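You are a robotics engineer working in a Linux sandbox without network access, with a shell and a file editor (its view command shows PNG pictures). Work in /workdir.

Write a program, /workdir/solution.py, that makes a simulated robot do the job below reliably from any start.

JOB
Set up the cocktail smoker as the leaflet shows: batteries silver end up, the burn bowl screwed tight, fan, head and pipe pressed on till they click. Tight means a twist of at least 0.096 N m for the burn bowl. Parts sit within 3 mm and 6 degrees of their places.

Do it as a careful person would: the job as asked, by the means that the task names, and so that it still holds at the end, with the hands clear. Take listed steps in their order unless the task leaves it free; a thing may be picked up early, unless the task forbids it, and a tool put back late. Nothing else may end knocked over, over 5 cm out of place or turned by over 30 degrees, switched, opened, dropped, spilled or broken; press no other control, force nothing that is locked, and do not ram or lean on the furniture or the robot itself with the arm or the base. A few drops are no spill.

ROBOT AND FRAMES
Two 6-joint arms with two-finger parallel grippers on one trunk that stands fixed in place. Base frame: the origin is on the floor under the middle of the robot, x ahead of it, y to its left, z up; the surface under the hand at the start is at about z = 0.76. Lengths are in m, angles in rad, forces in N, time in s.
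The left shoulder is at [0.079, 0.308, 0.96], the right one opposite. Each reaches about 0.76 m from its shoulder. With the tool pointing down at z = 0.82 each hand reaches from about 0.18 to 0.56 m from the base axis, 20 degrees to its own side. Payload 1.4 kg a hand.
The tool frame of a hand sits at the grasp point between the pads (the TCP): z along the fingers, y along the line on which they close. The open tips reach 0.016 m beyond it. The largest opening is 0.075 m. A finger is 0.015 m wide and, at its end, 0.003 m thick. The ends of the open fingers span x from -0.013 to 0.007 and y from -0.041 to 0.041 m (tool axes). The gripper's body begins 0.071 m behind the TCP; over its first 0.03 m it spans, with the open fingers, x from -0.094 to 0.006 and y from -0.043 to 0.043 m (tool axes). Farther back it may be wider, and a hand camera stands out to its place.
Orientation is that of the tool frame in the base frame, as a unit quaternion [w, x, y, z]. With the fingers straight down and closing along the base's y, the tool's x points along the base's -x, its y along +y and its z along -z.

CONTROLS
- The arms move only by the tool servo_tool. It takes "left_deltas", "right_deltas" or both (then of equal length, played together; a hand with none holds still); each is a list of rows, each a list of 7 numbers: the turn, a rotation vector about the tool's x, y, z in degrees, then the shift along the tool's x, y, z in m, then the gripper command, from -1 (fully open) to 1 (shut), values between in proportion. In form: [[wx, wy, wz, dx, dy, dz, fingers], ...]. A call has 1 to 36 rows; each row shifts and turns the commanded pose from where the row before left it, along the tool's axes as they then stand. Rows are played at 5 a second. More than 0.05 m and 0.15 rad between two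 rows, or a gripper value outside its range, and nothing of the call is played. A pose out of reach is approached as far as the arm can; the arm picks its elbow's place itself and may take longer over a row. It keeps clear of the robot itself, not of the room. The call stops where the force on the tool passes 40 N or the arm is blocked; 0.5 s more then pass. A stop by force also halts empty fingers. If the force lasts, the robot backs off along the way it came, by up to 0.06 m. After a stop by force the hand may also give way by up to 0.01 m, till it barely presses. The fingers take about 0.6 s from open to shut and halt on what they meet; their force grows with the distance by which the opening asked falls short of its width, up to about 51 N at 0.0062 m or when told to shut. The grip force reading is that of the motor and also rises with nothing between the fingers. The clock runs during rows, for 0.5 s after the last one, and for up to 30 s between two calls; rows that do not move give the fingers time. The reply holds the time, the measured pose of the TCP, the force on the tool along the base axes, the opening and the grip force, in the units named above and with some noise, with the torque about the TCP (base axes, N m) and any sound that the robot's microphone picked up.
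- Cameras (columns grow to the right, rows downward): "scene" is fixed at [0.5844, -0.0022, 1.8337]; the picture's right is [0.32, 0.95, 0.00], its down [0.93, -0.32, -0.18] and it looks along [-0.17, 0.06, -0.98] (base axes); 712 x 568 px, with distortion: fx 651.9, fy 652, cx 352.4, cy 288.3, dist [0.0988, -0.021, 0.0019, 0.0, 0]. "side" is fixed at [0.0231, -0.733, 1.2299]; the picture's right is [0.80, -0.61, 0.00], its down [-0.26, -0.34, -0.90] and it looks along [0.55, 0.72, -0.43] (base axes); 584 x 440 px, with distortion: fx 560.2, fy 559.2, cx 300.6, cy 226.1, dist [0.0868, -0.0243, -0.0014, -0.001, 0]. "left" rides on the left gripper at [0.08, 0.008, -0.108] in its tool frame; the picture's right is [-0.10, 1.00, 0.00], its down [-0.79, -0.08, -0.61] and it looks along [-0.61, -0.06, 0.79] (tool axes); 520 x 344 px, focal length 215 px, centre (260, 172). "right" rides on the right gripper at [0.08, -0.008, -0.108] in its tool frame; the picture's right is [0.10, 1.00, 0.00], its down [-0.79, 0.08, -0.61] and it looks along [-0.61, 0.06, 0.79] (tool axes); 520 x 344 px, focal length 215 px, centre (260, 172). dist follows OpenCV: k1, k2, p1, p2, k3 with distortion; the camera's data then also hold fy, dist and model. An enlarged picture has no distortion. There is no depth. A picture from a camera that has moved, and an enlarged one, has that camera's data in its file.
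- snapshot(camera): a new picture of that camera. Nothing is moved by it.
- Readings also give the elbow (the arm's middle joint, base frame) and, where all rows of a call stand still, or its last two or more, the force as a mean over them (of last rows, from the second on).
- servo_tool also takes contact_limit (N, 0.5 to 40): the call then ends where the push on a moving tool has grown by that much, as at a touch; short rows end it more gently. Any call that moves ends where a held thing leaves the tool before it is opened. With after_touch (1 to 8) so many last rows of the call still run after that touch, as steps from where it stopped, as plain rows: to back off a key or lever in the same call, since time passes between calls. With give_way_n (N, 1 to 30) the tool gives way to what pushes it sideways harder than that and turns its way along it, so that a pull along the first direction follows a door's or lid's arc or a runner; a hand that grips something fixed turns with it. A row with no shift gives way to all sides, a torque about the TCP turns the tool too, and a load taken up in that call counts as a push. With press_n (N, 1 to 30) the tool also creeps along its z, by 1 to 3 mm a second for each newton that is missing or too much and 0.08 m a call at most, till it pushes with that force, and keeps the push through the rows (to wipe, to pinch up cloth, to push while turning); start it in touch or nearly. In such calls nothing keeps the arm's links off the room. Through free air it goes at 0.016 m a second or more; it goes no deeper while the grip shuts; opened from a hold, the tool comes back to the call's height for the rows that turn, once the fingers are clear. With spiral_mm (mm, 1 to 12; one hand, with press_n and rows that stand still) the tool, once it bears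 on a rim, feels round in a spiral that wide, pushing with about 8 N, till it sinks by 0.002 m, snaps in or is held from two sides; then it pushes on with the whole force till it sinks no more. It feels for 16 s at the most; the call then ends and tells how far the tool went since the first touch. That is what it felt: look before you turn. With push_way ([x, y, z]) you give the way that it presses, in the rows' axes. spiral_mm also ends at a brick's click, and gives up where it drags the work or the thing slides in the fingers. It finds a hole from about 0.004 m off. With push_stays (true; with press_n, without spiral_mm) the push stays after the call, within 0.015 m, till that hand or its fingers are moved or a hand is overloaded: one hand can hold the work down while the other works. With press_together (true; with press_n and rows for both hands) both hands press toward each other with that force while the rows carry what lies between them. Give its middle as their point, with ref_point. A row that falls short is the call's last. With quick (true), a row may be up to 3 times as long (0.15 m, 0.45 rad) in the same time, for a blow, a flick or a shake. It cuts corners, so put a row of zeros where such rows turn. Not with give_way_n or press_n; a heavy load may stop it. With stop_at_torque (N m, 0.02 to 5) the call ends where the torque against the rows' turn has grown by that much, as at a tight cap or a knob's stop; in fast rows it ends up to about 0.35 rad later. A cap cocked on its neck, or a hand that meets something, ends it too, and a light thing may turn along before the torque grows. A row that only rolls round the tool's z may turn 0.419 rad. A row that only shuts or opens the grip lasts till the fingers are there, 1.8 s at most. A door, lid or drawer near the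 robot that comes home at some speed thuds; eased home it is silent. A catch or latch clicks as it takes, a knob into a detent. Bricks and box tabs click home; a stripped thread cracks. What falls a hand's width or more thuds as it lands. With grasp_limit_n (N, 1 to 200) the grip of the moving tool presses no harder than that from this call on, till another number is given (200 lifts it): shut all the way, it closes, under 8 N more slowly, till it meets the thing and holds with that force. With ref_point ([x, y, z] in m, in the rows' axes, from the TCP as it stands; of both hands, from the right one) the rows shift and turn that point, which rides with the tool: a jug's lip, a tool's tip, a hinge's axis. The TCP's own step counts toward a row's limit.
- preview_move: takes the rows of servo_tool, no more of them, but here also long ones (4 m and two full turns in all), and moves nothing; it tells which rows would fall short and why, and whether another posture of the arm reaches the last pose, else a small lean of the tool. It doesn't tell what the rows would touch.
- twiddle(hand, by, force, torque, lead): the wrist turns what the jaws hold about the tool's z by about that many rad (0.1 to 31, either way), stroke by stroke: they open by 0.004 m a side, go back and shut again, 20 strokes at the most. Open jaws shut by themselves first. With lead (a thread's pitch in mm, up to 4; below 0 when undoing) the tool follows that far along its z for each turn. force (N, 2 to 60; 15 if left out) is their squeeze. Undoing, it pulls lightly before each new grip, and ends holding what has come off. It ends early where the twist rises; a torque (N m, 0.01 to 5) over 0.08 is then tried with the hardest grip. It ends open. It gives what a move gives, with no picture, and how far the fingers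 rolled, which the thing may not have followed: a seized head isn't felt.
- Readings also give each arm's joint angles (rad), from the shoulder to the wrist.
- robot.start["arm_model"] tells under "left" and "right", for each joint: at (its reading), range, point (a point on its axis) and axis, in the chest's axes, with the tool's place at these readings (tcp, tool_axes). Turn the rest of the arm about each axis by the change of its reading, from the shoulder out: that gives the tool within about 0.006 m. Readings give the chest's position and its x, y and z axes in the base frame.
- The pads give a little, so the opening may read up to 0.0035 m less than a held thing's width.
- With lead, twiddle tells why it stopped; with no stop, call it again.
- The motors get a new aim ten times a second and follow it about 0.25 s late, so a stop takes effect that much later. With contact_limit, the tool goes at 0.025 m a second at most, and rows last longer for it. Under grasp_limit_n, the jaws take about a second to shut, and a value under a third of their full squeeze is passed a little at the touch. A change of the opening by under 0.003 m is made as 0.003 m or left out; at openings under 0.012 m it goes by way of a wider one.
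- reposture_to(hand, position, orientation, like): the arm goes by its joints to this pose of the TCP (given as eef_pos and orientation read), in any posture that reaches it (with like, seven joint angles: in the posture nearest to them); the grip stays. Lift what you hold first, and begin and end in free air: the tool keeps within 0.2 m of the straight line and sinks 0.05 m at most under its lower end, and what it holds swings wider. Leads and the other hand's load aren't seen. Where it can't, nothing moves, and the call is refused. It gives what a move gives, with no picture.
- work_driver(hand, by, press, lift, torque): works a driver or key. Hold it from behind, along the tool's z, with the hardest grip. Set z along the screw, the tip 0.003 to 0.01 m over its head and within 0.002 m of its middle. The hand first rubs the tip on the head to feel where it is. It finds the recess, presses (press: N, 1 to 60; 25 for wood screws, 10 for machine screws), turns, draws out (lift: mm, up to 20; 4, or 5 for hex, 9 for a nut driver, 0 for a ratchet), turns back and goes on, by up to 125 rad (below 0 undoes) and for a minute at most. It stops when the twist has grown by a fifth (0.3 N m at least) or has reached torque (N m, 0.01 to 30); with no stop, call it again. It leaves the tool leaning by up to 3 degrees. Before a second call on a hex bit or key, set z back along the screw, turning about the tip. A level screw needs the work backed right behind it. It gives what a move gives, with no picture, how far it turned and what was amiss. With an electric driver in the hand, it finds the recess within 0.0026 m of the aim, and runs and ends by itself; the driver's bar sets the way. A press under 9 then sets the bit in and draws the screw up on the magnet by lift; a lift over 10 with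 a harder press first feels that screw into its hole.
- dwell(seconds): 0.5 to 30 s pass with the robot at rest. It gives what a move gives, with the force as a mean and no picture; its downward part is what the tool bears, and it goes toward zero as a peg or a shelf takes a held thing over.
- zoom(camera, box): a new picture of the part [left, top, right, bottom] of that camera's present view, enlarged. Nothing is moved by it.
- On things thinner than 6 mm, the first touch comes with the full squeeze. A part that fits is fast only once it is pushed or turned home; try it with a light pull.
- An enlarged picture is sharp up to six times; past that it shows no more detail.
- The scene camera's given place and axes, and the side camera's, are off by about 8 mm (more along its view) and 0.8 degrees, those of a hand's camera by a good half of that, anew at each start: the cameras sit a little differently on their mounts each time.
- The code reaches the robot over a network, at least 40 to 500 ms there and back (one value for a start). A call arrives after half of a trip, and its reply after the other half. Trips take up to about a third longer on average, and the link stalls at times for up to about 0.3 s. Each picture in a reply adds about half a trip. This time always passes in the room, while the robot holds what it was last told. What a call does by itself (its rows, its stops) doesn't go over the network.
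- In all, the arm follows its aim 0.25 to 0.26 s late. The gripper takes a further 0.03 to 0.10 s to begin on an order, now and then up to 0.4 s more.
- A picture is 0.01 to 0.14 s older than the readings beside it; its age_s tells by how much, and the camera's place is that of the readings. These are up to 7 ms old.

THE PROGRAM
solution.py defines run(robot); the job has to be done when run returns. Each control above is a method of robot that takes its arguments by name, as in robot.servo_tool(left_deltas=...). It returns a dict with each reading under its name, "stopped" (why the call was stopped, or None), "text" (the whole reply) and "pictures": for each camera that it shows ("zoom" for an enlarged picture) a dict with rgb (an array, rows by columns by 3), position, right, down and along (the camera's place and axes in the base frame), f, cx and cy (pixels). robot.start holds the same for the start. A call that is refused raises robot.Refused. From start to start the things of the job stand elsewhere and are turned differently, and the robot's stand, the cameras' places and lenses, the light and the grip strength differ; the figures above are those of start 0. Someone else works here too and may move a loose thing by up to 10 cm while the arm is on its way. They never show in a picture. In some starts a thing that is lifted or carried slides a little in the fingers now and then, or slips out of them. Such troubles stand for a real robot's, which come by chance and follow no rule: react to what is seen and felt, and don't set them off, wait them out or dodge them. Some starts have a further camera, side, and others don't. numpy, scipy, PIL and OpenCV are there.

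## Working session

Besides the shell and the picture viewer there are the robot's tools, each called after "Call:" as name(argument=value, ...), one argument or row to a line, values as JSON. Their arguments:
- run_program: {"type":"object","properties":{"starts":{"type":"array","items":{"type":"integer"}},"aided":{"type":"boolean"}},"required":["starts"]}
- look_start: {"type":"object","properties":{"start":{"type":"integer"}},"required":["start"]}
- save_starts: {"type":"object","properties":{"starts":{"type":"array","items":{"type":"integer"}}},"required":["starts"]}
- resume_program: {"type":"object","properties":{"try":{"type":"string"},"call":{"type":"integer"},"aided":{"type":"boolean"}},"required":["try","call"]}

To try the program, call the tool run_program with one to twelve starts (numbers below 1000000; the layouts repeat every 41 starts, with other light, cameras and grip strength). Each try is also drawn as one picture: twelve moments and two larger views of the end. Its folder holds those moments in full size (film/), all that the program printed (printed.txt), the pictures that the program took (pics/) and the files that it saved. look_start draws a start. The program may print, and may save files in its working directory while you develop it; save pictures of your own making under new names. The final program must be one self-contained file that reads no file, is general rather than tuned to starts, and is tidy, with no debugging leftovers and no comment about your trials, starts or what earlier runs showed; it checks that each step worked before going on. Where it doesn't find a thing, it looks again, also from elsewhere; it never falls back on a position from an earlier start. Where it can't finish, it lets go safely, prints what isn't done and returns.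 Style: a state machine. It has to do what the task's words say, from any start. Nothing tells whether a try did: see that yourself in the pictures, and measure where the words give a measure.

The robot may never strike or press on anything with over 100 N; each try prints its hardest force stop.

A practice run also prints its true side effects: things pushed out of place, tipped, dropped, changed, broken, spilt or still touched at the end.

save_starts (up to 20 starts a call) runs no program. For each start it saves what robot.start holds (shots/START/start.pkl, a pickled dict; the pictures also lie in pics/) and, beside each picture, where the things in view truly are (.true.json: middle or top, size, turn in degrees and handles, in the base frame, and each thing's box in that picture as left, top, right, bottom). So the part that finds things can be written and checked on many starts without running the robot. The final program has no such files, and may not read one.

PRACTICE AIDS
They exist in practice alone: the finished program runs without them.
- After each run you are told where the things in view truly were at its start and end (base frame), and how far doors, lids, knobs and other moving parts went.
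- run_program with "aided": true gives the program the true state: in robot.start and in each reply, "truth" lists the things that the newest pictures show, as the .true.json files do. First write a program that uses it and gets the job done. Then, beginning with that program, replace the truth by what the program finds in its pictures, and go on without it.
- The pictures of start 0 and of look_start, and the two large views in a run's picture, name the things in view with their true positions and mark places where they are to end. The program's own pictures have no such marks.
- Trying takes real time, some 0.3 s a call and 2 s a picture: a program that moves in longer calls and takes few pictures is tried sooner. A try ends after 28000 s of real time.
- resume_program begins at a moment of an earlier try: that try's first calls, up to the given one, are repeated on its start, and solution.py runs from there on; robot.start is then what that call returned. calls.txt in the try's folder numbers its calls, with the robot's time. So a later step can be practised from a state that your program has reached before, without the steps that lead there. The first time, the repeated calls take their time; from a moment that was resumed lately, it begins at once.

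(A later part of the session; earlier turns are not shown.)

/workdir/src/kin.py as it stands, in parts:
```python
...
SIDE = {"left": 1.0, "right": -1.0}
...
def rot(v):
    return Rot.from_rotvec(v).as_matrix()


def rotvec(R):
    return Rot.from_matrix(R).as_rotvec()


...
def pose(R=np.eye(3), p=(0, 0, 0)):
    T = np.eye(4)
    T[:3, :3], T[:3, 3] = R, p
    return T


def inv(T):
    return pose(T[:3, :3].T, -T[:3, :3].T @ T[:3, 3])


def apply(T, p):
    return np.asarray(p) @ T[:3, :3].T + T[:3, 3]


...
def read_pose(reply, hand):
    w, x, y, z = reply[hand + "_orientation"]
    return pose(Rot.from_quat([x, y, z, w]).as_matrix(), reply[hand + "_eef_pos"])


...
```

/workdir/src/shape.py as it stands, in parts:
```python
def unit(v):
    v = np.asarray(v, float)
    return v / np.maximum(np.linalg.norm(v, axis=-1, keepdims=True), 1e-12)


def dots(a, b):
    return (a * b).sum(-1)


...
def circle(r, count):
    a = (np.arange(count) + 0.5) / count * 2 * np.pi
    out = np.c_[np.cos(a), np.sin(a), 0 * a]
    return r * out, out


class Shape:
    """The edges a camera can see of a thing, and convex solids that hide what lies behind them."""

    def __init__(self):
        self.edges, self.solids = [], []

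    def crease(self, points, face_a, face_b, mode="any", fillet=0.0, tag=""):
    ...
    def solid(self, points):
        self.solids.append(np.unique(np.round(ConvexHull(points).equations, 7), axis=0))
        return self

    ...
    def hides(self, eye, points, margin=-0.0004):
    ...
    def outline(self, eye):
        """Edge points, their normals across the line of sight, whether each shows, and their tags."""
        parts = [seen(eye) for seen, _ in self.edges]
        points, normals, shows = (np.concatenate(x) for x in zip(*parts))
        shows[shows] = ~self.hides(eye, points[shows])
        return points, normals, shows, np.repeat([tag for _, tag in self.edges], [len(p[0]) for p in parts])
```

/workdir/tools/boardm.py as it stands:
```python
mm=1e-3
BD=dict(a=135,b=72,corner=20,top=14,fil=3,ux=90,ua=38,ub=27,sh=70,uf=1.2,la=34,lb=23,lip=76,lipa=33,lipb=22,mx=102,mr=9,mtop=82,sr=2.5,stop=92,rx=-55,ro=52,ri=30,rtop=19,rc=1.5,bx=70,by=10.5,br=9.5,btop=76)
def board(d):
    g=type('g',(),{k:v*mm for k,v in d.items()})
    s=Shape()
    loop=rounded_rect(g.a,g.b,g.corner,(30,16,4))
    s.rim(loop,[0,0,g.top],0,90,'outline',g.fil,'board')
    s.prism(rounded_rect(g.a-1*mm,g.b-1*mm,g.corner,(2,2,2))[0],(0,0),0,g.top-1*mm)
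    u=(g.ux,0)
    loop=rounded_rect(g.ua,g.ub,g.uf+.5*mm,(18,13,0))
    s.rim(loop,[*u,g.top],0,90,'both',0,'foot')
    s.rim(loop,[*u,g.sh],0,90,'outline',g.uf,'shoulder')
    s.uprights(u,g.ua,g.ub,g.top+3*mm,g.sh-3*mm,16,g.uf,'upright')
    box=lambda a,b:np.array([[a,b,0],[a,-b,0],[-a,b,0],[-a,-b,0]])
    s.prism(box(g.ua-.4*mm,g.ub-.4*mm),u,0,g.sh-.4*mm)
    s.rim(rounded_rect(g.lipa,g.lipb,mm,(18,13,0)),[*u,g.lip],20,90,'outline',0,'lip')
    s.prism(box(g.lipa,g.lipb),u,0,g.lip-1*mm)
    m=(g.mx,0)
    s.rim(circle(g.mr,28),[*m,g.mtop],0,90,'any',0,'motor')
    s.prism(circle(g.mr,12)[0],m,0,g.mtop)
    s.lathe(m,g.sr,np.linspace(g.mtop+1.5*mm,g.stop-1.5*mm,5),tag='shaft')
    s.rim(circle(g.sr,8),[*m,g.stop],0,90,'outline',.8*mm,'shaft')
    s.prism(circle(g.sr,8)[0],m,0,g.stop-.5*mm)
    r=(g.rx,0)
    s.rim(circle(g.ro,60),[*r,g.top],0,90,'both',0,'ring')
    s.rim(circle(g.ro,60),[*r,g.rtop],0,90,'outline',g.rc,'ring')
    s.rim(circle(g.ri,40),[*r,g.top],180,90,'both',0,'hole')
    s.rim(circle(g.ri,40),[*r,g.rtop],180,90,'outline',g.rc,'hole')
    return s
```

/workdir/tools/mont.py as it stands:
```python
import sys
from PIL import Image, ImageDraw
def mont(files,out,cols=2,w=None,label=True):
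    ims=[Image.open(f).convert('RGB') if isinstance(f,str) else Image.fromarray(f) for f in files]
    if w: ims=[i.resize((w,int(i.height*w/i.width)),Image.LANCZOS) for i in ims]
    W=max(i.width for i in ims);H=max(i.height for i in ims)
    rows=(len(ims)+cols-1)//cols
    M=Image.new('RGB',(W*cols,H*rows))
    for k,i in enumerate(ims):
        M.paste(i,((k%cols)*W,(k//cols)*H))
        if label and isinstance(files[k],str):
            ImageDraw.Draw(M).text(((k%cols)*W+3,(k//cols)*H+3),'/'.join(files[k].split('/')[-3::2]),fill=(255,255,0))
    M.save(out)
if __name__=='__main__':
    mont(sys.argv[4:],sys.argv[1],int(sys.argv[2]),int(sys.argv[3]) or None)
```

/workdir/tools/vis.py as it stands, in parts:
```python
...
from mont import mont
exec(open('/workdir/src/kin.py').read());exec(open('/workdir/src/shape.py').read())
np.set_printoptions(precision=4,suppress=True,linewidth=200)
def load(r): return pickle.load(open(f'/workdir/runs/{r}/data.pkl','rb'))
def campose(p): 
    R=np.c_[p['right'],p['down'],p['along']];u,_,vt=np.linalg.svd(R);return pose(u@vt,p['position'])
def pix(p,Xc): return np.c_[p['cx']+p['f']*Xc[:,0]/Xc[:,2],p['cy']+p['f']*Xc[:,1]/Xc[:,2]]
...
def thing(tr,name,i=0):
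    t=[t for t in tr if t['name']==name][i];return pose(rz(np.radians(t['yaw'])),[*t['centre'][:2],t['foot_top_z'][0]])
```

View /workdir/tmp/a.png

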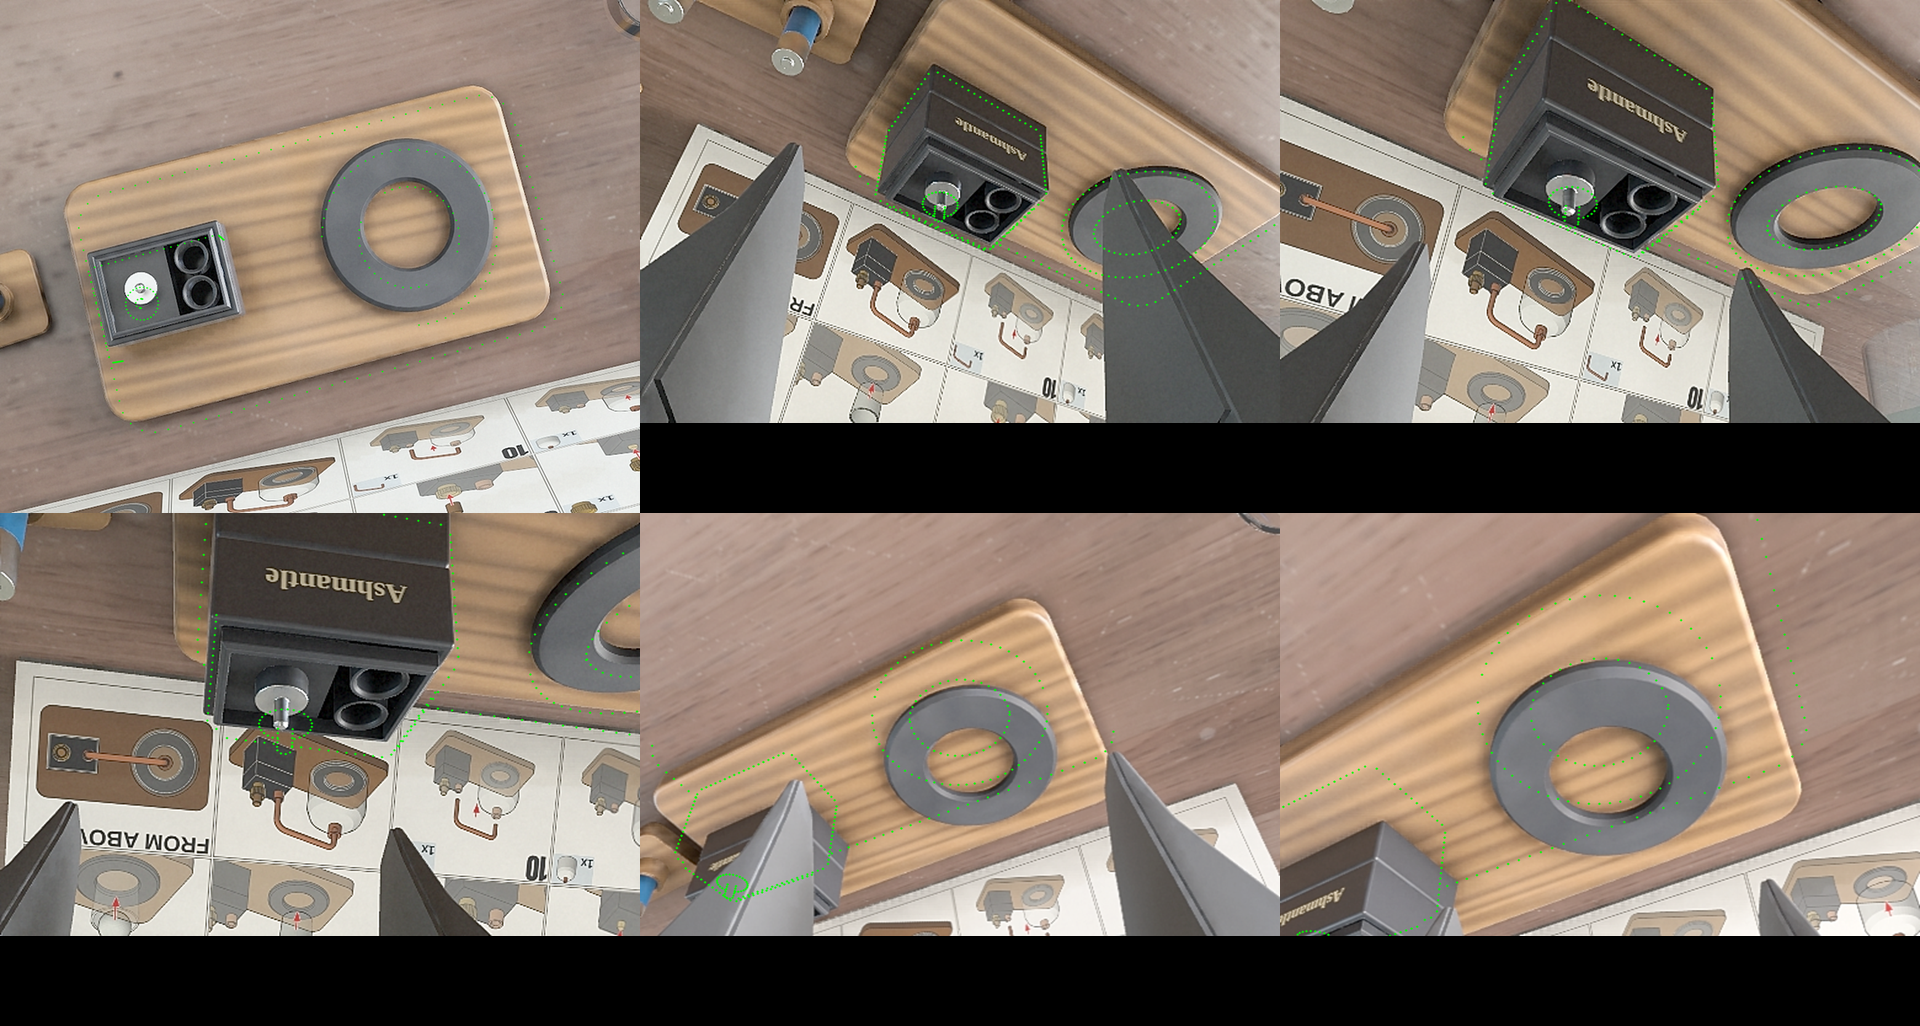

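```bash
cd /workdir; cat > src/match.py <<'E'


def twist(x):
    """Pose from a small turn (first three) and shift (last three)."""
    return pose(rot(x[:3]), x[3:])


def untwist(T):
    return np.r_[rotvec(T[:3, :3]), T[:3, 3]]


def skew(v):
    return np.array([[0, -v[2], v[1]], [v[2], 0, -v[0]], [-v[1], v[0], 0]])


def adjoint(T):
    """Carries a twist from T's own frame into the frame that T is given in."""
    R = T[:3, :3]
    return np.block([[R, np.zeros((3, 3))], [skew(T[:3, 3]) @ R, R]])


def spread(turn, shift):
    """Covariance of a pose from deviations in degrees and millimetres."""
    return np.diag(np.r_[np.radians(np.broadcast_to(turn, 3)), np.broadcast_to(shift, 3) * 1e-3] ** 2 + 1e-12)


class View:
    """A picture without distortion, the pose of its camera and the things known to block it."""

    def __init__(self, picture, camera=None):
        self.rgb = picture["rgb"].astype(np.float32)
        self.f, self.centre = picture["f"], np.array([picture["cx"], picture["cy"]]) - 0.5
        self.size = np.array(self.rgb.shape[1::-1])
        u, _, vt = np.linalg.svd(np.c_[picture["right"], picture["down"], picture["along"]])
        self.camera = pose(u @ vt, picture["position"]) if camera is None else camera
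        self.blockers = []

    @property
    def eye(self):
        return self.camera[:3, 3]

    def project(self, points):
        c = apply(inv(self.camera), points)
        return self.centre + self.f * c[..., :2] / np.maximum(c[..., 2:], 1e-3)

    def rays(self, pixels):
        d = (np.asarray(pixels, float) - self.centre) / self.f
        return np.concatenate([d, np.ones_like(d[..., :1])], -1) @ self.camera[:3, :3].T

    def on_level(self, pixels, z):
        d = self.rays(pixels)
        return self.eye + d * (z - self.eye[2]) / d[..., 2:]

    def inside(self, pixels, border=2):
        return ((pixels >= border) & (pixels <= self.size - 1 - border)).all(-1)

    def colours(self, pixels):
        flat = np.asarray(pixels, np.float32).reshape(len(pixels), -1, 2)
        got = cv2.remap(self.rgb, flat, None, cv2.INTER_LINEAR, borderMode=cv2.BORDER_REPLICATE)
        return got.reshape(*np.shape(pixels)[:-1], 3)

    def blocked(self, points):
        hidden = np.zeros(len(points), bool)
        for shape, T in self.blockers:
            hidden |= shape.hides(apply(inv(T), self.eye), apply(inv(T), points), 0.0005)
        return hidden

    def trace(self, shape, T, border=2):
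        """Pixels and picture normals of the shape's visible edges, and how a twist of T shifts them."""
        points, normals, shows, tags = shape.outline(apply(inv(T), self.eye))
        C = inv(self.camera) @ T
        c = apply(C, points)
        pixels = self.centre + self.f * c[:, :2] / np.maximum(c[:, 2:], 1e-3)
        shows &= (c[:, 2] > 0.02) & self.inside(pixels, border)
        shows[shows] = ~self.blocked(apply(T, points[shows]))
        index = np.flatnonzero(shows)
        points, normals = points[index], normals[index]
        across = (normals @ C[:3, :3].T)[:, :2]
        gain = self.f / (c[index, 2] * np.linalg.norm(across, axis=1))
        slopes = np.c_[np.cross(points, normals), normals] * gain[:, None]
        return Trace(pixels[index], unit(across), slopes, tags[index], index, self.f / c[index, 2])

    def edges_near(self, trace, reach, tints, keep=4):
        """For each traced point, offsets along its normal of the strongest colour steps, and their weights."""
        steps = np.arange(-reach - 3, reach + 4)
        along = np.c_[-trace.normals[:, 1], trace.normals[:, 0]]
        line = trace.pixels[:, None] + steps[:, None] * trace.normals[:, None]
        colour = np.mean([self.colours(line + k * along[:, None]) for k in (-2, -1, 0, 1, 2)], 0)
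        slope = ndimage.gaussian_filter1d(colour, 1.0, 1, order=1)
        size = np.linalg.norm(slope, axis=2)
        level = ndimage.gaussian_filter1d(colour, 2.0, 1) + 25
        weight = np.linalg.norm(slope / level, axis=2)
        weight = weight ** 2 / (weight ** 2 + 0.04 ** 2) * (0.5 + 0.5 * weight / (weight + 0.15))
        tint = np.array([tints.get(t, (0, 0, 0)) for t in trace.tags], float).reshape(-1, 1, 3)
        weight *= np.where(dots(slope / level, tint) > 0, 0.15, 1.0)
        a, b, c = size[:, 2:-4], size[:, 3:-3], size[:, 4:-2]
        weight = np.where((b > a) & (b >= c) & self.inside(line[:, 3:-3]), weight[:, 3:-3], 0)
        offset = steps[3:-3] + np.clip(0.5 * (a - c) / np.minimum(a - 2 * b + c, -1e-6), -0.5, 0.5)
        best = np.argsort(-weight, 1)[:, :keep]
        return np.take_along_axis(offset, best, 1), np.take_along_axis(weight, best, 1)

    def responses(self, tint, shrink, slack):
        """How well each place of the shrunk picture suits an edge of each of 16 directions."""
        small = cv2.resize(self.rgb, None, fx=1 / shrink, fy=1 / shrink, interpolation=cv2.INTER_AREA)
        small = np.log(cv2.GaussianBlur(small, (0, 0), 0.7) + 25)
        gx, gy = (cv2.Sobel(small, cv2.CV_32F, *d) / 8 for d in ((1, 0), (0, 1)))
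        if tint is not None:
            gx, gy = (-(g @ np.float32(unit(tint)))[..., None] for g in (gx, gy))
        total = (gx ** 2 + gy ** 2).sum(2)
        maps = []
        for a in np.arange(16) * np.pi / 8:
            g = np.float32(np.cos(a)) * gx + np.float32(np.sin(a)) * gy
            power = (np.maximum(g, 0) ** 2 if tint is not None else g ** 2).sum(2)
            fit = (power / (total + 1e-9)) ** 3 * np.sqrt(total) / (np.sqrt(total) + 0.04)
            maps.append(cv2.GaussianBlur(cv2.dilate(fit, np.ones((slack, slack), np.uint8)), (0, 0), 0.3 * slack + 0.3))
        return np.array(maps)


Trace = namedtuple("Trace", "pixels normals slopes tags index scale")
Fit = namedtuple("Fit", "pose cov support count misfit")


def sweep(view, shape, poses, reach, shrink=2, slack=3, best=3):
    """The best few of the given poses after sliding each up to reach pixels across the picture."""
    n, maps, found = int(reach / shrink) + 1, {}, []
    for T in poses:
        trace = view.trace(shape, T, -reach / 2)
        if len(trace.tags) < 8:
            continue
        pad = 2 * n + 2
        cells = np.round((trace.pixels + 0.5) / shrink - 0.5).astype(int) + pad
        bins = np.round(np.arctan2(trace.normals[:, 1], trace.normals[:, 0]) * 8 / np.pi).astype(int) % 16
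        score = np.zeros((2 * n + 1, 2 * n + 1), np.float32)
        for (u, v), b, tag in zip(cells, bins, trace.tags):
            tint = shape.tints.get(tag)
            if tint not in maps:
                maps[tint] = np.pad(view.responses(tint, shrink, slack), ((0, 0), (pad, pad), (pad, pad)), constant_values=0.1)
            score += maps[tint][b, v - n:v + n + 1, u - n:u + n + 1]
        score /= len(bins)
        for _ in range(best):
            v, u = np.unravel_index(score.argmax(), score.shape)
            middle = trace.pixels.mean(0)
            a, b = unit(view.rays([middle, middle + shrink * np.array([u - n, v - n])]))
            turn = rot(np.cross(a, b))
            found.append((score[v, u], pose(turn, view.eye - turn @ view.eye) @ T))
            score[max(v - 4, 0):v + 5, max(u - 4, 0):u + 5] = 0
    return sorted(found, key=lambda x: -x[0])[:best]


def refine(views, shape, T, cov, reach=0.004, prior=None, rounds=3):
    """Pull the pose T onto the edges in the views, within reach metres, under a prior of covariance cov."""
    prior = T if prior is None else prior
    stiffness = np.linalg.inv(cov)
    for k in range(rounds):
        slopes, offsets, weights, widths = [], [], [], []
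        for view in views:
            trace = view.trace(shape, T)
            if len(trace.tags):
                span = max(reach * np.median(trace.scale) / 2 ** k, 3.0)
                offset, weight = view.edges_near(trace, int(min(span * 1.3, 45)) + 1, shape.tints)
                slopes.append(trace.slopes), offsets.append(offset), weights.append(weight)
                widths.append(np.full(len(offset), span / 2))
        if sum(map(len, slopes)) < 6:
            return Fit(T, cov, 0.0, 0, 0.0)
        slopes, offsets, weights, widths = map(np.concatenate, (slopes, offsets, weights, widths))
        drift, x = untwist(inv(prior) @ T), np.zeros(6)
        for step in range(12):
            width = np.maximum(widths * 0.85 ** step, 0.8)[:, None]
            miss = offsets - (slopes @ x)[:, None]
            likely = weights * np.exp(-0.5 * (miss / width) ** 2)
            share = likely / (likely.sum(1, keepdims=True) + 0.08) / (2 * width) ** 2
            info = slopes.T @ (slopes * share.sum(1, keepdims=True))
            x = np.linalg.solve(info + stiffness, slopes.T @ (share * offsets).sum(1) - stiffness @ drift)
        T = T @ twist(x)
    miss = offsets - (slopes @ x)[:, None]
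    support = (np.minimum(weights * 2, 1) * np.exp(-0.5 * (miss / 1.2) ** 2)).max(1)
    drift = untwist(inv(prior) @ T)
    return Fit(T, np.linalg.inv(info + stiffness), support.mean(), len(support), np.sqrt(drift @ stiffness @ drift))
E
python3 - <<'E'
import re
s=open('/workdir/src/shape.py').read()
s=s.replace('''    def __init__(self):
        self.edges, self.solids = [], []
''','''    def __init__(self, **tints):
        """tints: for an edge's tag, the mix of log red, green and blue that is higher inside than outside."""
        self.edges, self.solids, self.tints = [], [], tints
''')
open('/workdir/src/shape.py','w').write(s)
s=open('/workdir/tools/vis.py').read()
s=s.replace("exec(open('/workdir/src/shape.py').read())","exec(open('/workdir/src/shape.py').read());from collections import namedtuple;exec(open('/workdir/src/match.py').read())")
s+='''
def drawv(v,items,k=2,gamma=.7,flip=False):
    im=(255*(v.rgb/255.)**gamma).astype(np.uint8)
    im=cv2.resize(im,None,fx=k,fy=k,interpolation=cv2.INTER_CUBIC)
    for j,(sh,T) in enumerate(items):
        for u in (v.trace(sh,T).pixels+.5)*k-.5:
            cv2.circle(im,(int(u[0]*16),int(u[1]*16)),22,[(0,255,0),(255,0,255),(0,255,255),(255,0,0)][j%4],-1,cv2.LINE_AA,4)
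    return im[::-1,::-1].copy() if flip else im
'''
open('/workdir/tools/vis.py','w').write(s)
s=open('/workdir/tools/boardm.py').read()
s=s.replace("s=Shape()","D=(-1,-.3,.3);s=Shape(board=(1,0,-1),foot=D,shoulder=D,upright=D,lip=D,ring=D,hole=D)").replace("ro=52,ri=30","ro=51.5,ri=29")
s+='''
def fingers(w):
    s=Shape()
    secs=[(16,-8,7,3.5),(8,-14,8,6),(-25,-36,10,17),(-48,-55,13,32),(-75,-70,16,60)]
    for sy in(1,-1):
        for A,B in zip(secs,secs[1:]):
            s.solid(np.array([[x,sy*(w/2/mm+y),z] for z,x0,x1,t in(A,B) for x in(x0,x1) for y in(0,t)])*mm)
    s.solid(np.array([[x,y,z] for x in(-94,16) for y in(-60,60) for z in(-62,-110)])*mm)
    return s
def handview(p):
    v=View(p)
    if p['cam'] in SIDE: v.blockers=[(fingers(p['read'][p['cam']+'_grip_width']),read_pose(p['read'],p['cam']))]
    return v
'''
open('/workdir/tools/boardm.py','w').write(s)
E
python3 -c "
exec(open('tools/vis.py').read());exec(open('tools/boardm.py').read())
import time
log,pics,tr=load('004_start0');B=thing(tr,'smoker board');s=board(BD)
out=[]
for i in (2,6,8,16,26,28):
    v=handview(pics[i]);t=time.time()
    ax=unit(B[:3,3]-v.eye)
    c=sweep(v,s,[pose(rot(ax*a),B[:3,3]-rot(ax*a)@B[:3,3])@B for a in np.radians([-6,-3,0,3,6])],70)
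    fs=[refine([v],s,T,spread(4,10),.008,rounds=4) for _,T in c];f=max(fs,key=lambda f:f.support)
    print(i,[round(x[0],2) for x in c],[round(x.support,2) for x in fs],f.count,time.time()-t)
    out.append(drawv(v,[(s,f.pose)],2))
v=handview(pics[5]);U=np.mgrid[0:520:3,0:344:3].reshape(2,-1).T;m=v.blocked(v.eye+v.rays(U)*.3);im=pics[5]['rgb'].copy();im[U[m,1],U[m,0]]=(0,255,0);out[0]=im
mont(out,'tmp/a.png',3,660)
"
```

```text
2 [np.float32(0.58), np.float32(0.44), np.float32(0.43)] [np.float64(0.58), np.float64(0.58), np.float64(0.72)] 288 0.33327531814575195
6 [np.float32(0.56), np.float32(0.53), np.float32(0.52)] [np.float64(0.56), np.float64(0.56), np.float64(0.56)] 242 0.21180152893066406
8 [np.float32(0.55), np.float32(0.54), np.float32(0.45)] [np.float64(0.52), np.float64(0.52), np.float64(0.52)] 259 0.20460200309753418
16 [np.float32(0.55), np.float32(0.52), np.float32(0.45)] [np.float64(0.62), np.float64(0.61), np.float64(0.62)] 183 0.19069743156433105
26 [np.float32(0.49), np.float32(0.44), np.float32(0.42)] [np.float64(0.68), np.float64(0.7), np.float64(0.69)] 164 0.15574979782104492
28 [np.float32(0.31), np.float32(0.3), np.float32(0.29)] [np.float64(0.39), np.float64(0.39), np.float64(0.58)] 178 0.18572092056274414
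```

View /workdir/tmp/a.png

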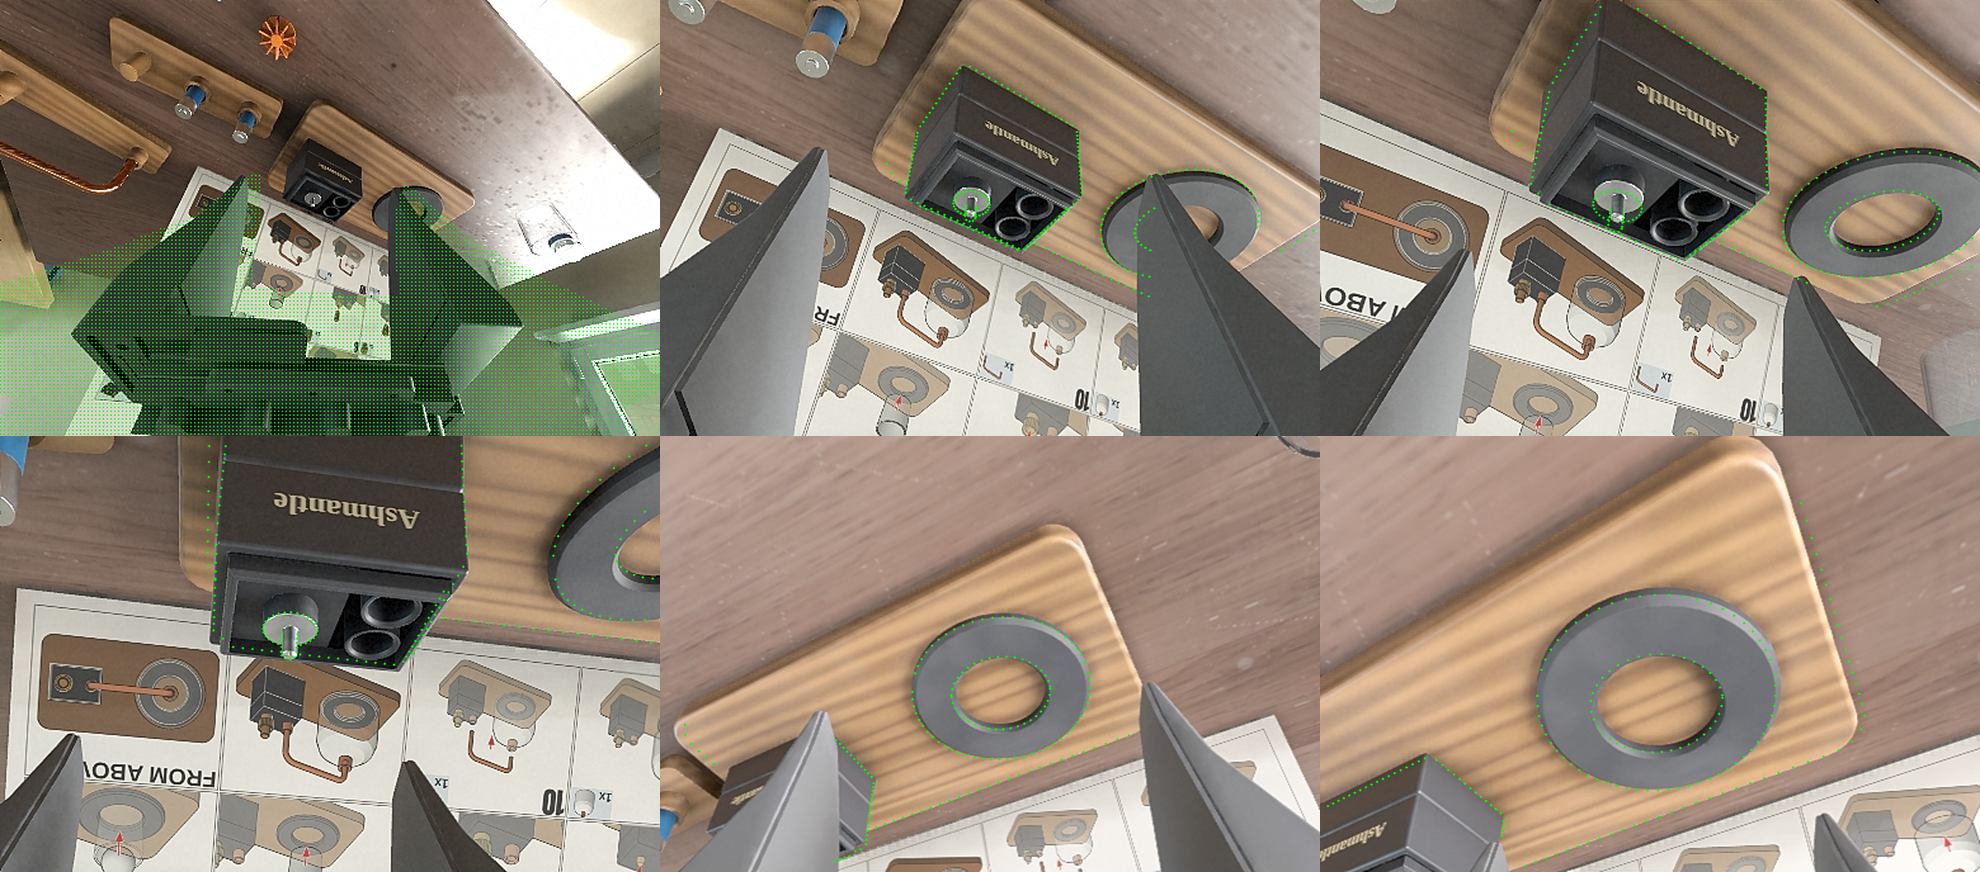

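```bash
cd /workdir; cat >> tools/vis.py <<'E'
def bundle(groups,make,dims,free,reaches,sd=2.0,verbose=True):
    """groups: dict(views,T,prior,cov[,arg]); dims in mm."""
    dims=dict(dims);d0=dict(dims);m=len(free)
    for reach in reaches:
        cache={}
        def shapes(arg):
            if arg not in cache:
                a=() if arg is None else (arg,)
                cache[arg]=(make(dims,*a),[make({**dims,k:dims[k]+.02},*a) for k in free])
            return cache[arg]
        data=[]
        for g in groups:
            sh,alt=shapes(g.get('arg'));S=[];O=[];W=[];WD=[];TG=[]
            for v in g['views']:
                tr=v.trace(sh,g['T'])
                if len(tr.tags)<3: continue
                eye=apply(inv(g['T']),v.eye);X,n,_,_=sh.outline(eye);gain=np.linalg.norm(tr.slopes[:,3:],axis=1)
                Jd=np.array([dots(np.concatenate([e(eye)[0] for e,_ in a.edges])-X,n)[tr.index]*gain/.02 for a in alt]).T.reshape(len(gain),m)
                Jd[np.abs(Jd)>gain[:,None]*.004]=0
                span=max(reach*np.median(tr.scale),2.5);o,w=v.edges_near(tr,int(span*1.3)+1,sh.tints)
                S.append(np.c_[tr.slopes,Jd]);O.append(o);W.append(w);WD.append(np.full(len(o),span/2));TG.append(tr.tags)
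            data.append([np.concatenate(x) for x in(S,O,W,WD,TG)] if S else None)
        xd=np.zeros(m);xs=[np.zeros(6) for g in groups];dd=np.array([dims[k]-d0[k] for k in free])
        for step in range(8):
            H=np.eye(m)/sd**2;b=-dd/sd**2;keep=[]
            for g,D,x in zip(groups,data,xs):
                if D is None: keep.append(None);continue
                S,O,W,WD,TG=D;width=np.maximum(WD*.88**step,.8)[:,None]
                miss=O-(S@np.r_[x,xd])[:,None];L=W*np.exp(-.5*(miss/width)**2);sh_=L/(L.sum(1,keepdims=True)+.08)/(2*width)**2
                I=S.T@(S*sh_.sum(1,keepdims=True));r=S.T@(sh_*O).sum(1);K=np.linalg.inv(g['cov'])
                A=np.linalg.inv(I[:6,:6]+K);r6=r[:6]-K@untwist(inv(g['prior'])@g['T'])
                H+=I[6:,6:]-I[6:,:6]@A@I[:6,6:];b+=r[6:]-I[6:,:6]@A@r6;keep.append((A,r6,I[:6,6:]))
            xd=np.linalg.solve(H,b) if m else xd
            xs=[np.zeros(6) if k is None else k[0]@(k[1]-k[2]@xd) for k in keep]
        per={}
        for g,x,D in zip(groups,xs,data):
            g['T']=g['T']@twist(x)
            if D is None: g['support']=0;continue
            miss=D[1]-(D[0]@np.r_[x,xd])[:,None];su=(np.minimum(D[2]*2,1)*np.exp(-.5*(miss/1.2)**2)).max(1);g['support']=su.mean()
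            for t in set(D[4]): per.setdefault(str(t),[]).extend(su[D[4]==t])
        for k,x in zip(free,xd): dims[k]+=x
    if verbose:
        sdv=np.sqrt(np.diag(np.linalg.inv(H)));print(' '.join(f'{k}={dims[k]:.2f}({s:.2f})' for k,s in zip(free,sdv)))
        print({t:round(float(np.mean(v)),2) for t,v in per.items()},'support',np.round(np.percentile([g['support'] for g in groups],[0,10,50,100]),2))
    return {k:round(float(v),2) for k,v in dims.items()}
def coarse(v,s,B,reach=70,sup=None):
    ax=unit(B[:3,3]-v.eye)
    c=sweep(v,s,[pose(rot(ax*a),B[:3,3]-rot(ax*a)@B[:3,3])@B for a in np.radians([-6,-3,0,3,6])],reach)
    return max([refine([v],s,T,spread(4,10),.008,rounds=4) for _,T in c],key=lambda f:f.support)
E
cat > tools/b1.py <<'E'
exec(open('tools/vis.py').read());exec(open('tools/boardm.py').read())
d=dict(BD,rx=-52,ri=27,ro=52,ux=91,lip=77,mtop=80,mx=101,stop=92)
s=board(d);G=[]
for r in('004_start0','004_start3','004_start7'):
    log,pics,tr=load(r);B=thing(tr,'smoker board')
    for i,p in enumerate(pics):
        if p['tag']=='wide': vs=[handview(p),handview(pics[i+1])]
        elif p['tag']=='board': vs=[View(p),View(pics[i-1])]
        else: continue
        f=coarse(vs[0],s,B,50);f=refine(vs,s,f.pose,spread(4,10),.005)
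        G.append(dict(views=vs,T=f.pose,prior=f.pose,cov=spread(5,20),run=r,i=i,B=B,read=p['read'],cam=p['cam']))
free='corner top fil ux ua ub sh lip lipa lipb mx mr mtop sr rx ro ri rtop rc'.split()
d=bundle(G,board,d,free,[.004,.004,.003,.003,.002,.002,.0015,.001,.001],sd=4)
print(d);pickle.dump((d,[{k:v for k,v in g.items() if k!='views'} for g in G]),open('tmp/b1.pkl','wb'))
s=board(d)
mont([drawv(G[i]['views'][1],[(s,G[i]['T'])],2) for i in(0,3,6,12,24,35)],'tmp/a.png',3,660)
E
time python3 tools/b1.py
```

```text
corner=17.99(0.42) top=23.80(0.13) fil=13.42(0.54) ux=81.31(0.13) ua=37.26(0.04) ub=27.83(0.04) sh=76.08(0.10) lip=79.82(0.13) lipa=33.09(0.12) lipb=21.94(0.13) mx=92.77(0.15) mr=9.26(0.03) mtop=82.00(0.09) sr=2.35(0.03) rx=-63.38(0.09) ro=51.38(0.05) ri=25.65(0.05) rtop=25.93(0.23) rc=3.54(0.38)
{'hole': 0.67, 'shoulder': 0.73, 'board': 0.72, 'upright': 0.79, 'motor': 0.86, 'shaft': 0.78, 'ring': 0.77, 'lip': 0.84, 'foot': 0.15} support [0.42 0.62 0.72 0.83]
{'a': 135.0, 'b': 72.0, 'corner': 17.99, 'top': 23.8, 'fil': 13.42, 'ux': 81.31, 'ua': 37.26, 'ub': 27.83, 'sh': 76.08, 'uf': 1.2, 'la': 34.0, 'lb': 23.0, 'lip': 79.82, 'lipa': 33.09, 'lipb': 21.94, 'mx': 92.77, 'mr': 9.26, 'mtop': 82.0, 'sr': 2.35, 'stop': 92.0, 'rx': -63.38, 'ro': 51.38, 'ri': 25.65, 'rtop': 25.93, 'rc': 3.54, 'bx': 70.0, 'by': 10.5, 'br': 9.5, 'btop': 76.0}
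real	0m58.822s
user	0m57.731s
sys	0m1.207s
```

View /workdir/tmp/a.png

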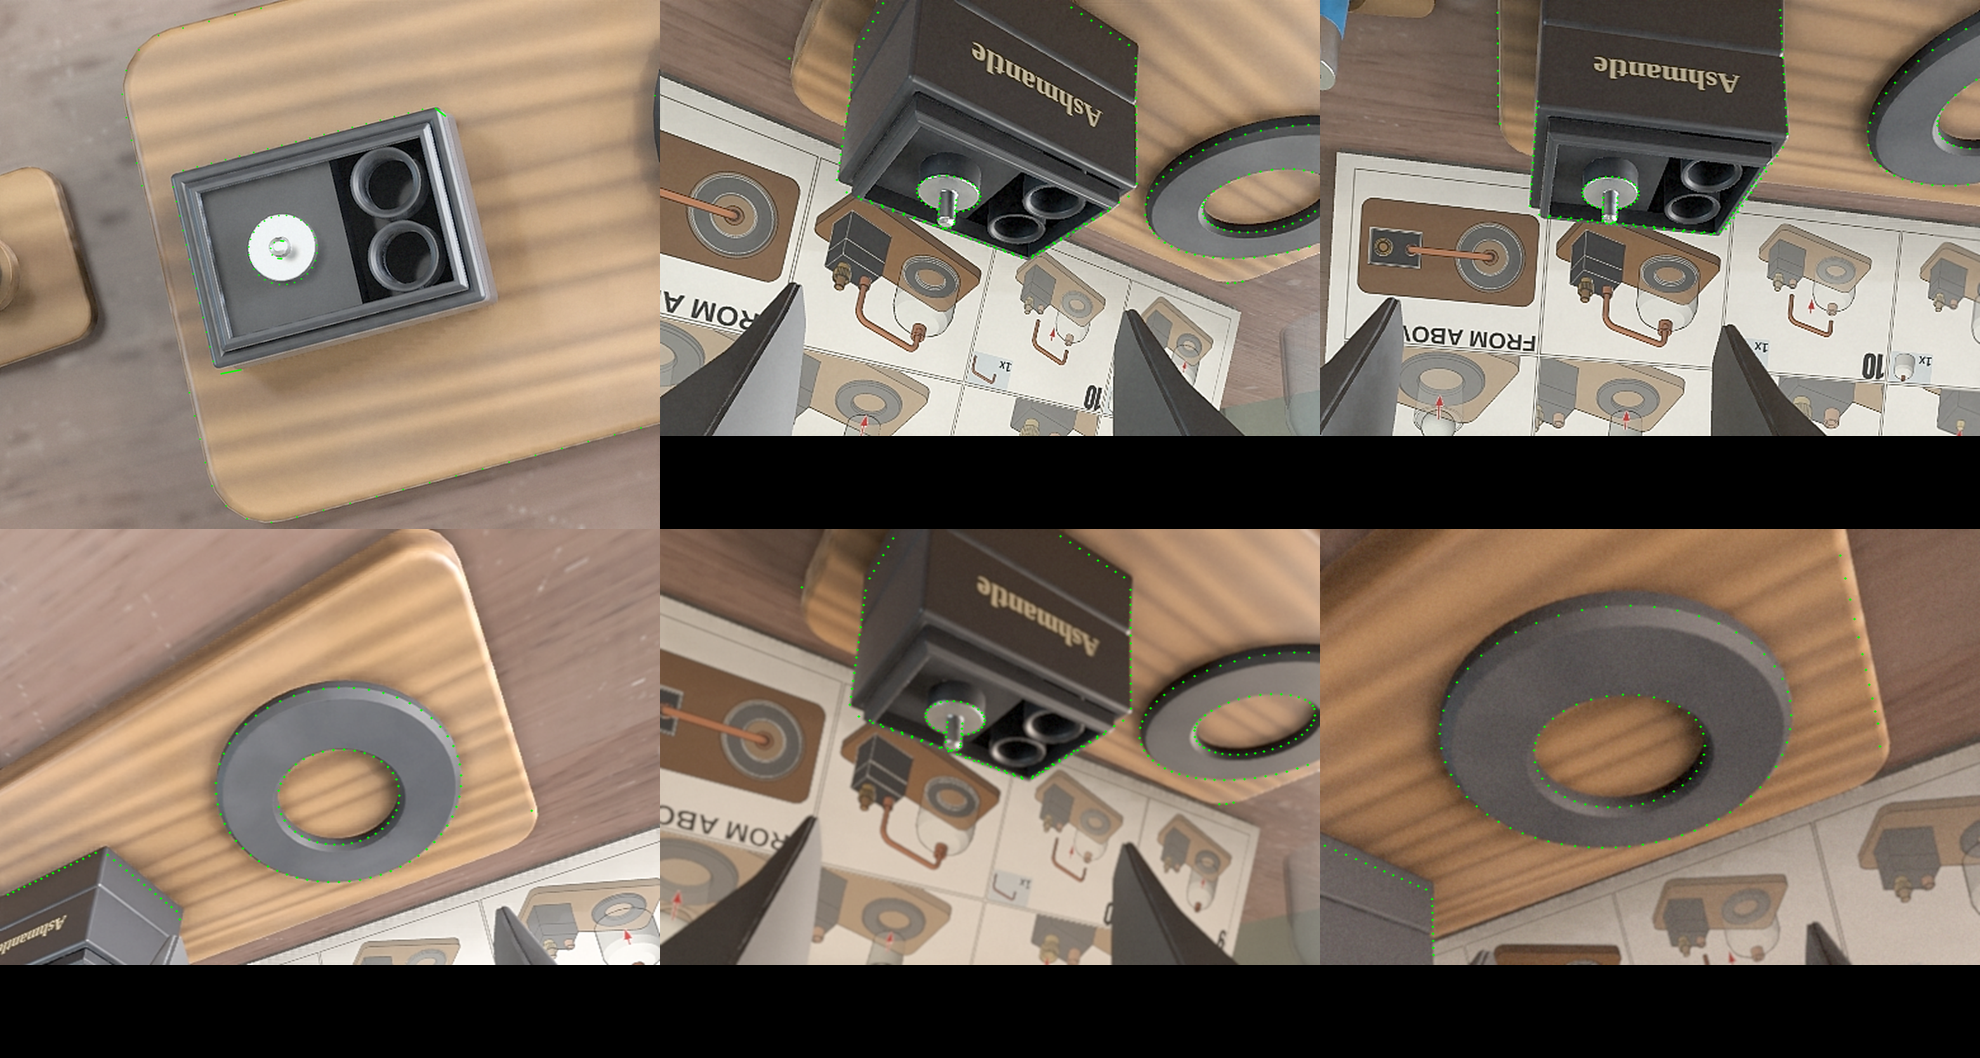

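```bash
cd /workdir; sed -i "s/    s.prism(rounded_rect(g.a-1\*mm,g.b-1\*mm,g.corner,(2,2,2))\[0\],(0,0),0,g.top-1\*mm)/    s.rim(loop,[0,0,g.bot],0,-90,'outline',g.fil,'under')\n    s.prism(rounded_rect(g.a-1*mm,g.b-1*mm,g.corner,(2,2,2))[0],(0,0),g.bot+2*mm,g.top-1.5*mm)/; s/BD=dict(a=135/BD=dict(bot=0,a=135/; s/Shape(board=(1,0,-1)/Shape(under=(1,0,-1),board=(1,0,-1)/" tools/boardm.py
cat > tools/b2.py <<'E'
exec(open('tools/vis.py').read());exec(open('tools/boardm.py').read())
d,G=pickle.load(open('tmp/b1.pkl','rb'))
d=dict(BD,**d);d.update(top=16,fil=3,rc=2,rtop=22,ri=26,ro=52,ua=38,ub=27,ux=82,rx=-62,mx=93.5,sh=74,lip=79,sr=2.5)
P={r:load(r)[1] for r in('004_start0','004_start3','004_start7')}
for g in G:
    pics=P[g['run']];i=g['i'];g['views']=[handview(pics[i]),handview(pics[i+1 if g['cam'] in SIDE else i-1])]
d=bundle(G,board,d,[],[.006,.004],verbose=False)
free='top bot ux sh lip mx mtop rx ro ri rtop'.split()
d=bundle(G,board,d,free,[.006,.005,.004,.003,.003,.002],sd=4)
free='top bot corner fil rc ux ua ub sh lip lipa lipb mx mr mtop sr rx ro ri rtop'.split()
d=bundle(G,board,d,free,[.002,.0015,.001,.001],sd=1)
print(d);pickle.dump((d,[{k:v for k,v in g.items() if k!='views'} for g in G]),open('tmp/b2.pkl','wb'))
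s=board(d)
mont([drawv(G[i]['views'][1],[(s,G[i]['T'])],2) for i in(0,3,6,12,24,35)],'tmp/a.png',3,660)
E
time python3 tools/b2.py
```

```text
top=20.32(0.11) bot=0.03(0.16) ux=82.18(0.07) sh=76.62(0.10) lip=79.91(0.09) mx=93.88(0.08) mtop=82.09(0.09) rx=-62.67(0.05) ro=50.22(0.04) ri=27.79(0.04) rtop=26.63(0.12)
{'hole': 0.49, 'upright': 0.81, 'board': 0.8, 'motor': 0.88, 'ring': 0.68, 'shaft': 0.78, 'shoulder': 0.69, 'under': 0.76, 'lip': 0.84, 'foot': 0.21} support [0.38 0.63 0.7  0.84]
top=23.30(0.11) bot=-3.77(0.19) corner=17.10(0.19) fil=8.44(0.16) rc=1.72(0.33) ux=82.30(0.07) ua=37.41(0.03) ub=27.99(0.03) sh=76.26(0.09) lip=79.82(0.13) lipa=33.29(0.12) lipb=22.37(0.13) mx=93.91(0.08) mr=9.31(0.03) mtop=82.03(0.09) sr=2.41(0.03) rx=-63.16(0.05) ro=51.02(0.04) ri=26.69(0.05) rtop=26.12(0.20)
{'hole': 0.63, 'shaft': 0.79, 'upright': 0.8, 'board': 0.8, 'motor': 0.88, 'ring': 0.75, 'foot': 0.16, 'shoulder': 0.72, 'under': 0.77, 'lip': 0.85} support [0.38 0.64 0.73 0.83]
{'bot': -3.77, 'a': 135.0, 'b': 72.0, 'corner': 17.1, 'top': 23.3, 'fil': 8.44, 'ux': 82.3, 'ua': 37.41, 'ub': 27.99, 'sh': 76.26, 'uf': 1.2, 'la': 34.0, 'lb': 23.0, 'lip': 79.82, 'lipa': 33.29, 'lipb': 22.37, 'mx': 93.91, 'mr': 9.31, 'mtop': 82.03, 'sr': 2.41, 'stop': 92.0, 'rx': -63.16, 'ro': 51.02, 'ri': 26.69, 'rtop': 26.12, 'rc': 1.72, 'bx': 70.0, 'by': 10.5, 'br': 9.5, 'btop': 76.0}
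real	0m40.763s
user	0m40.250s
sys	0m0.660s
```

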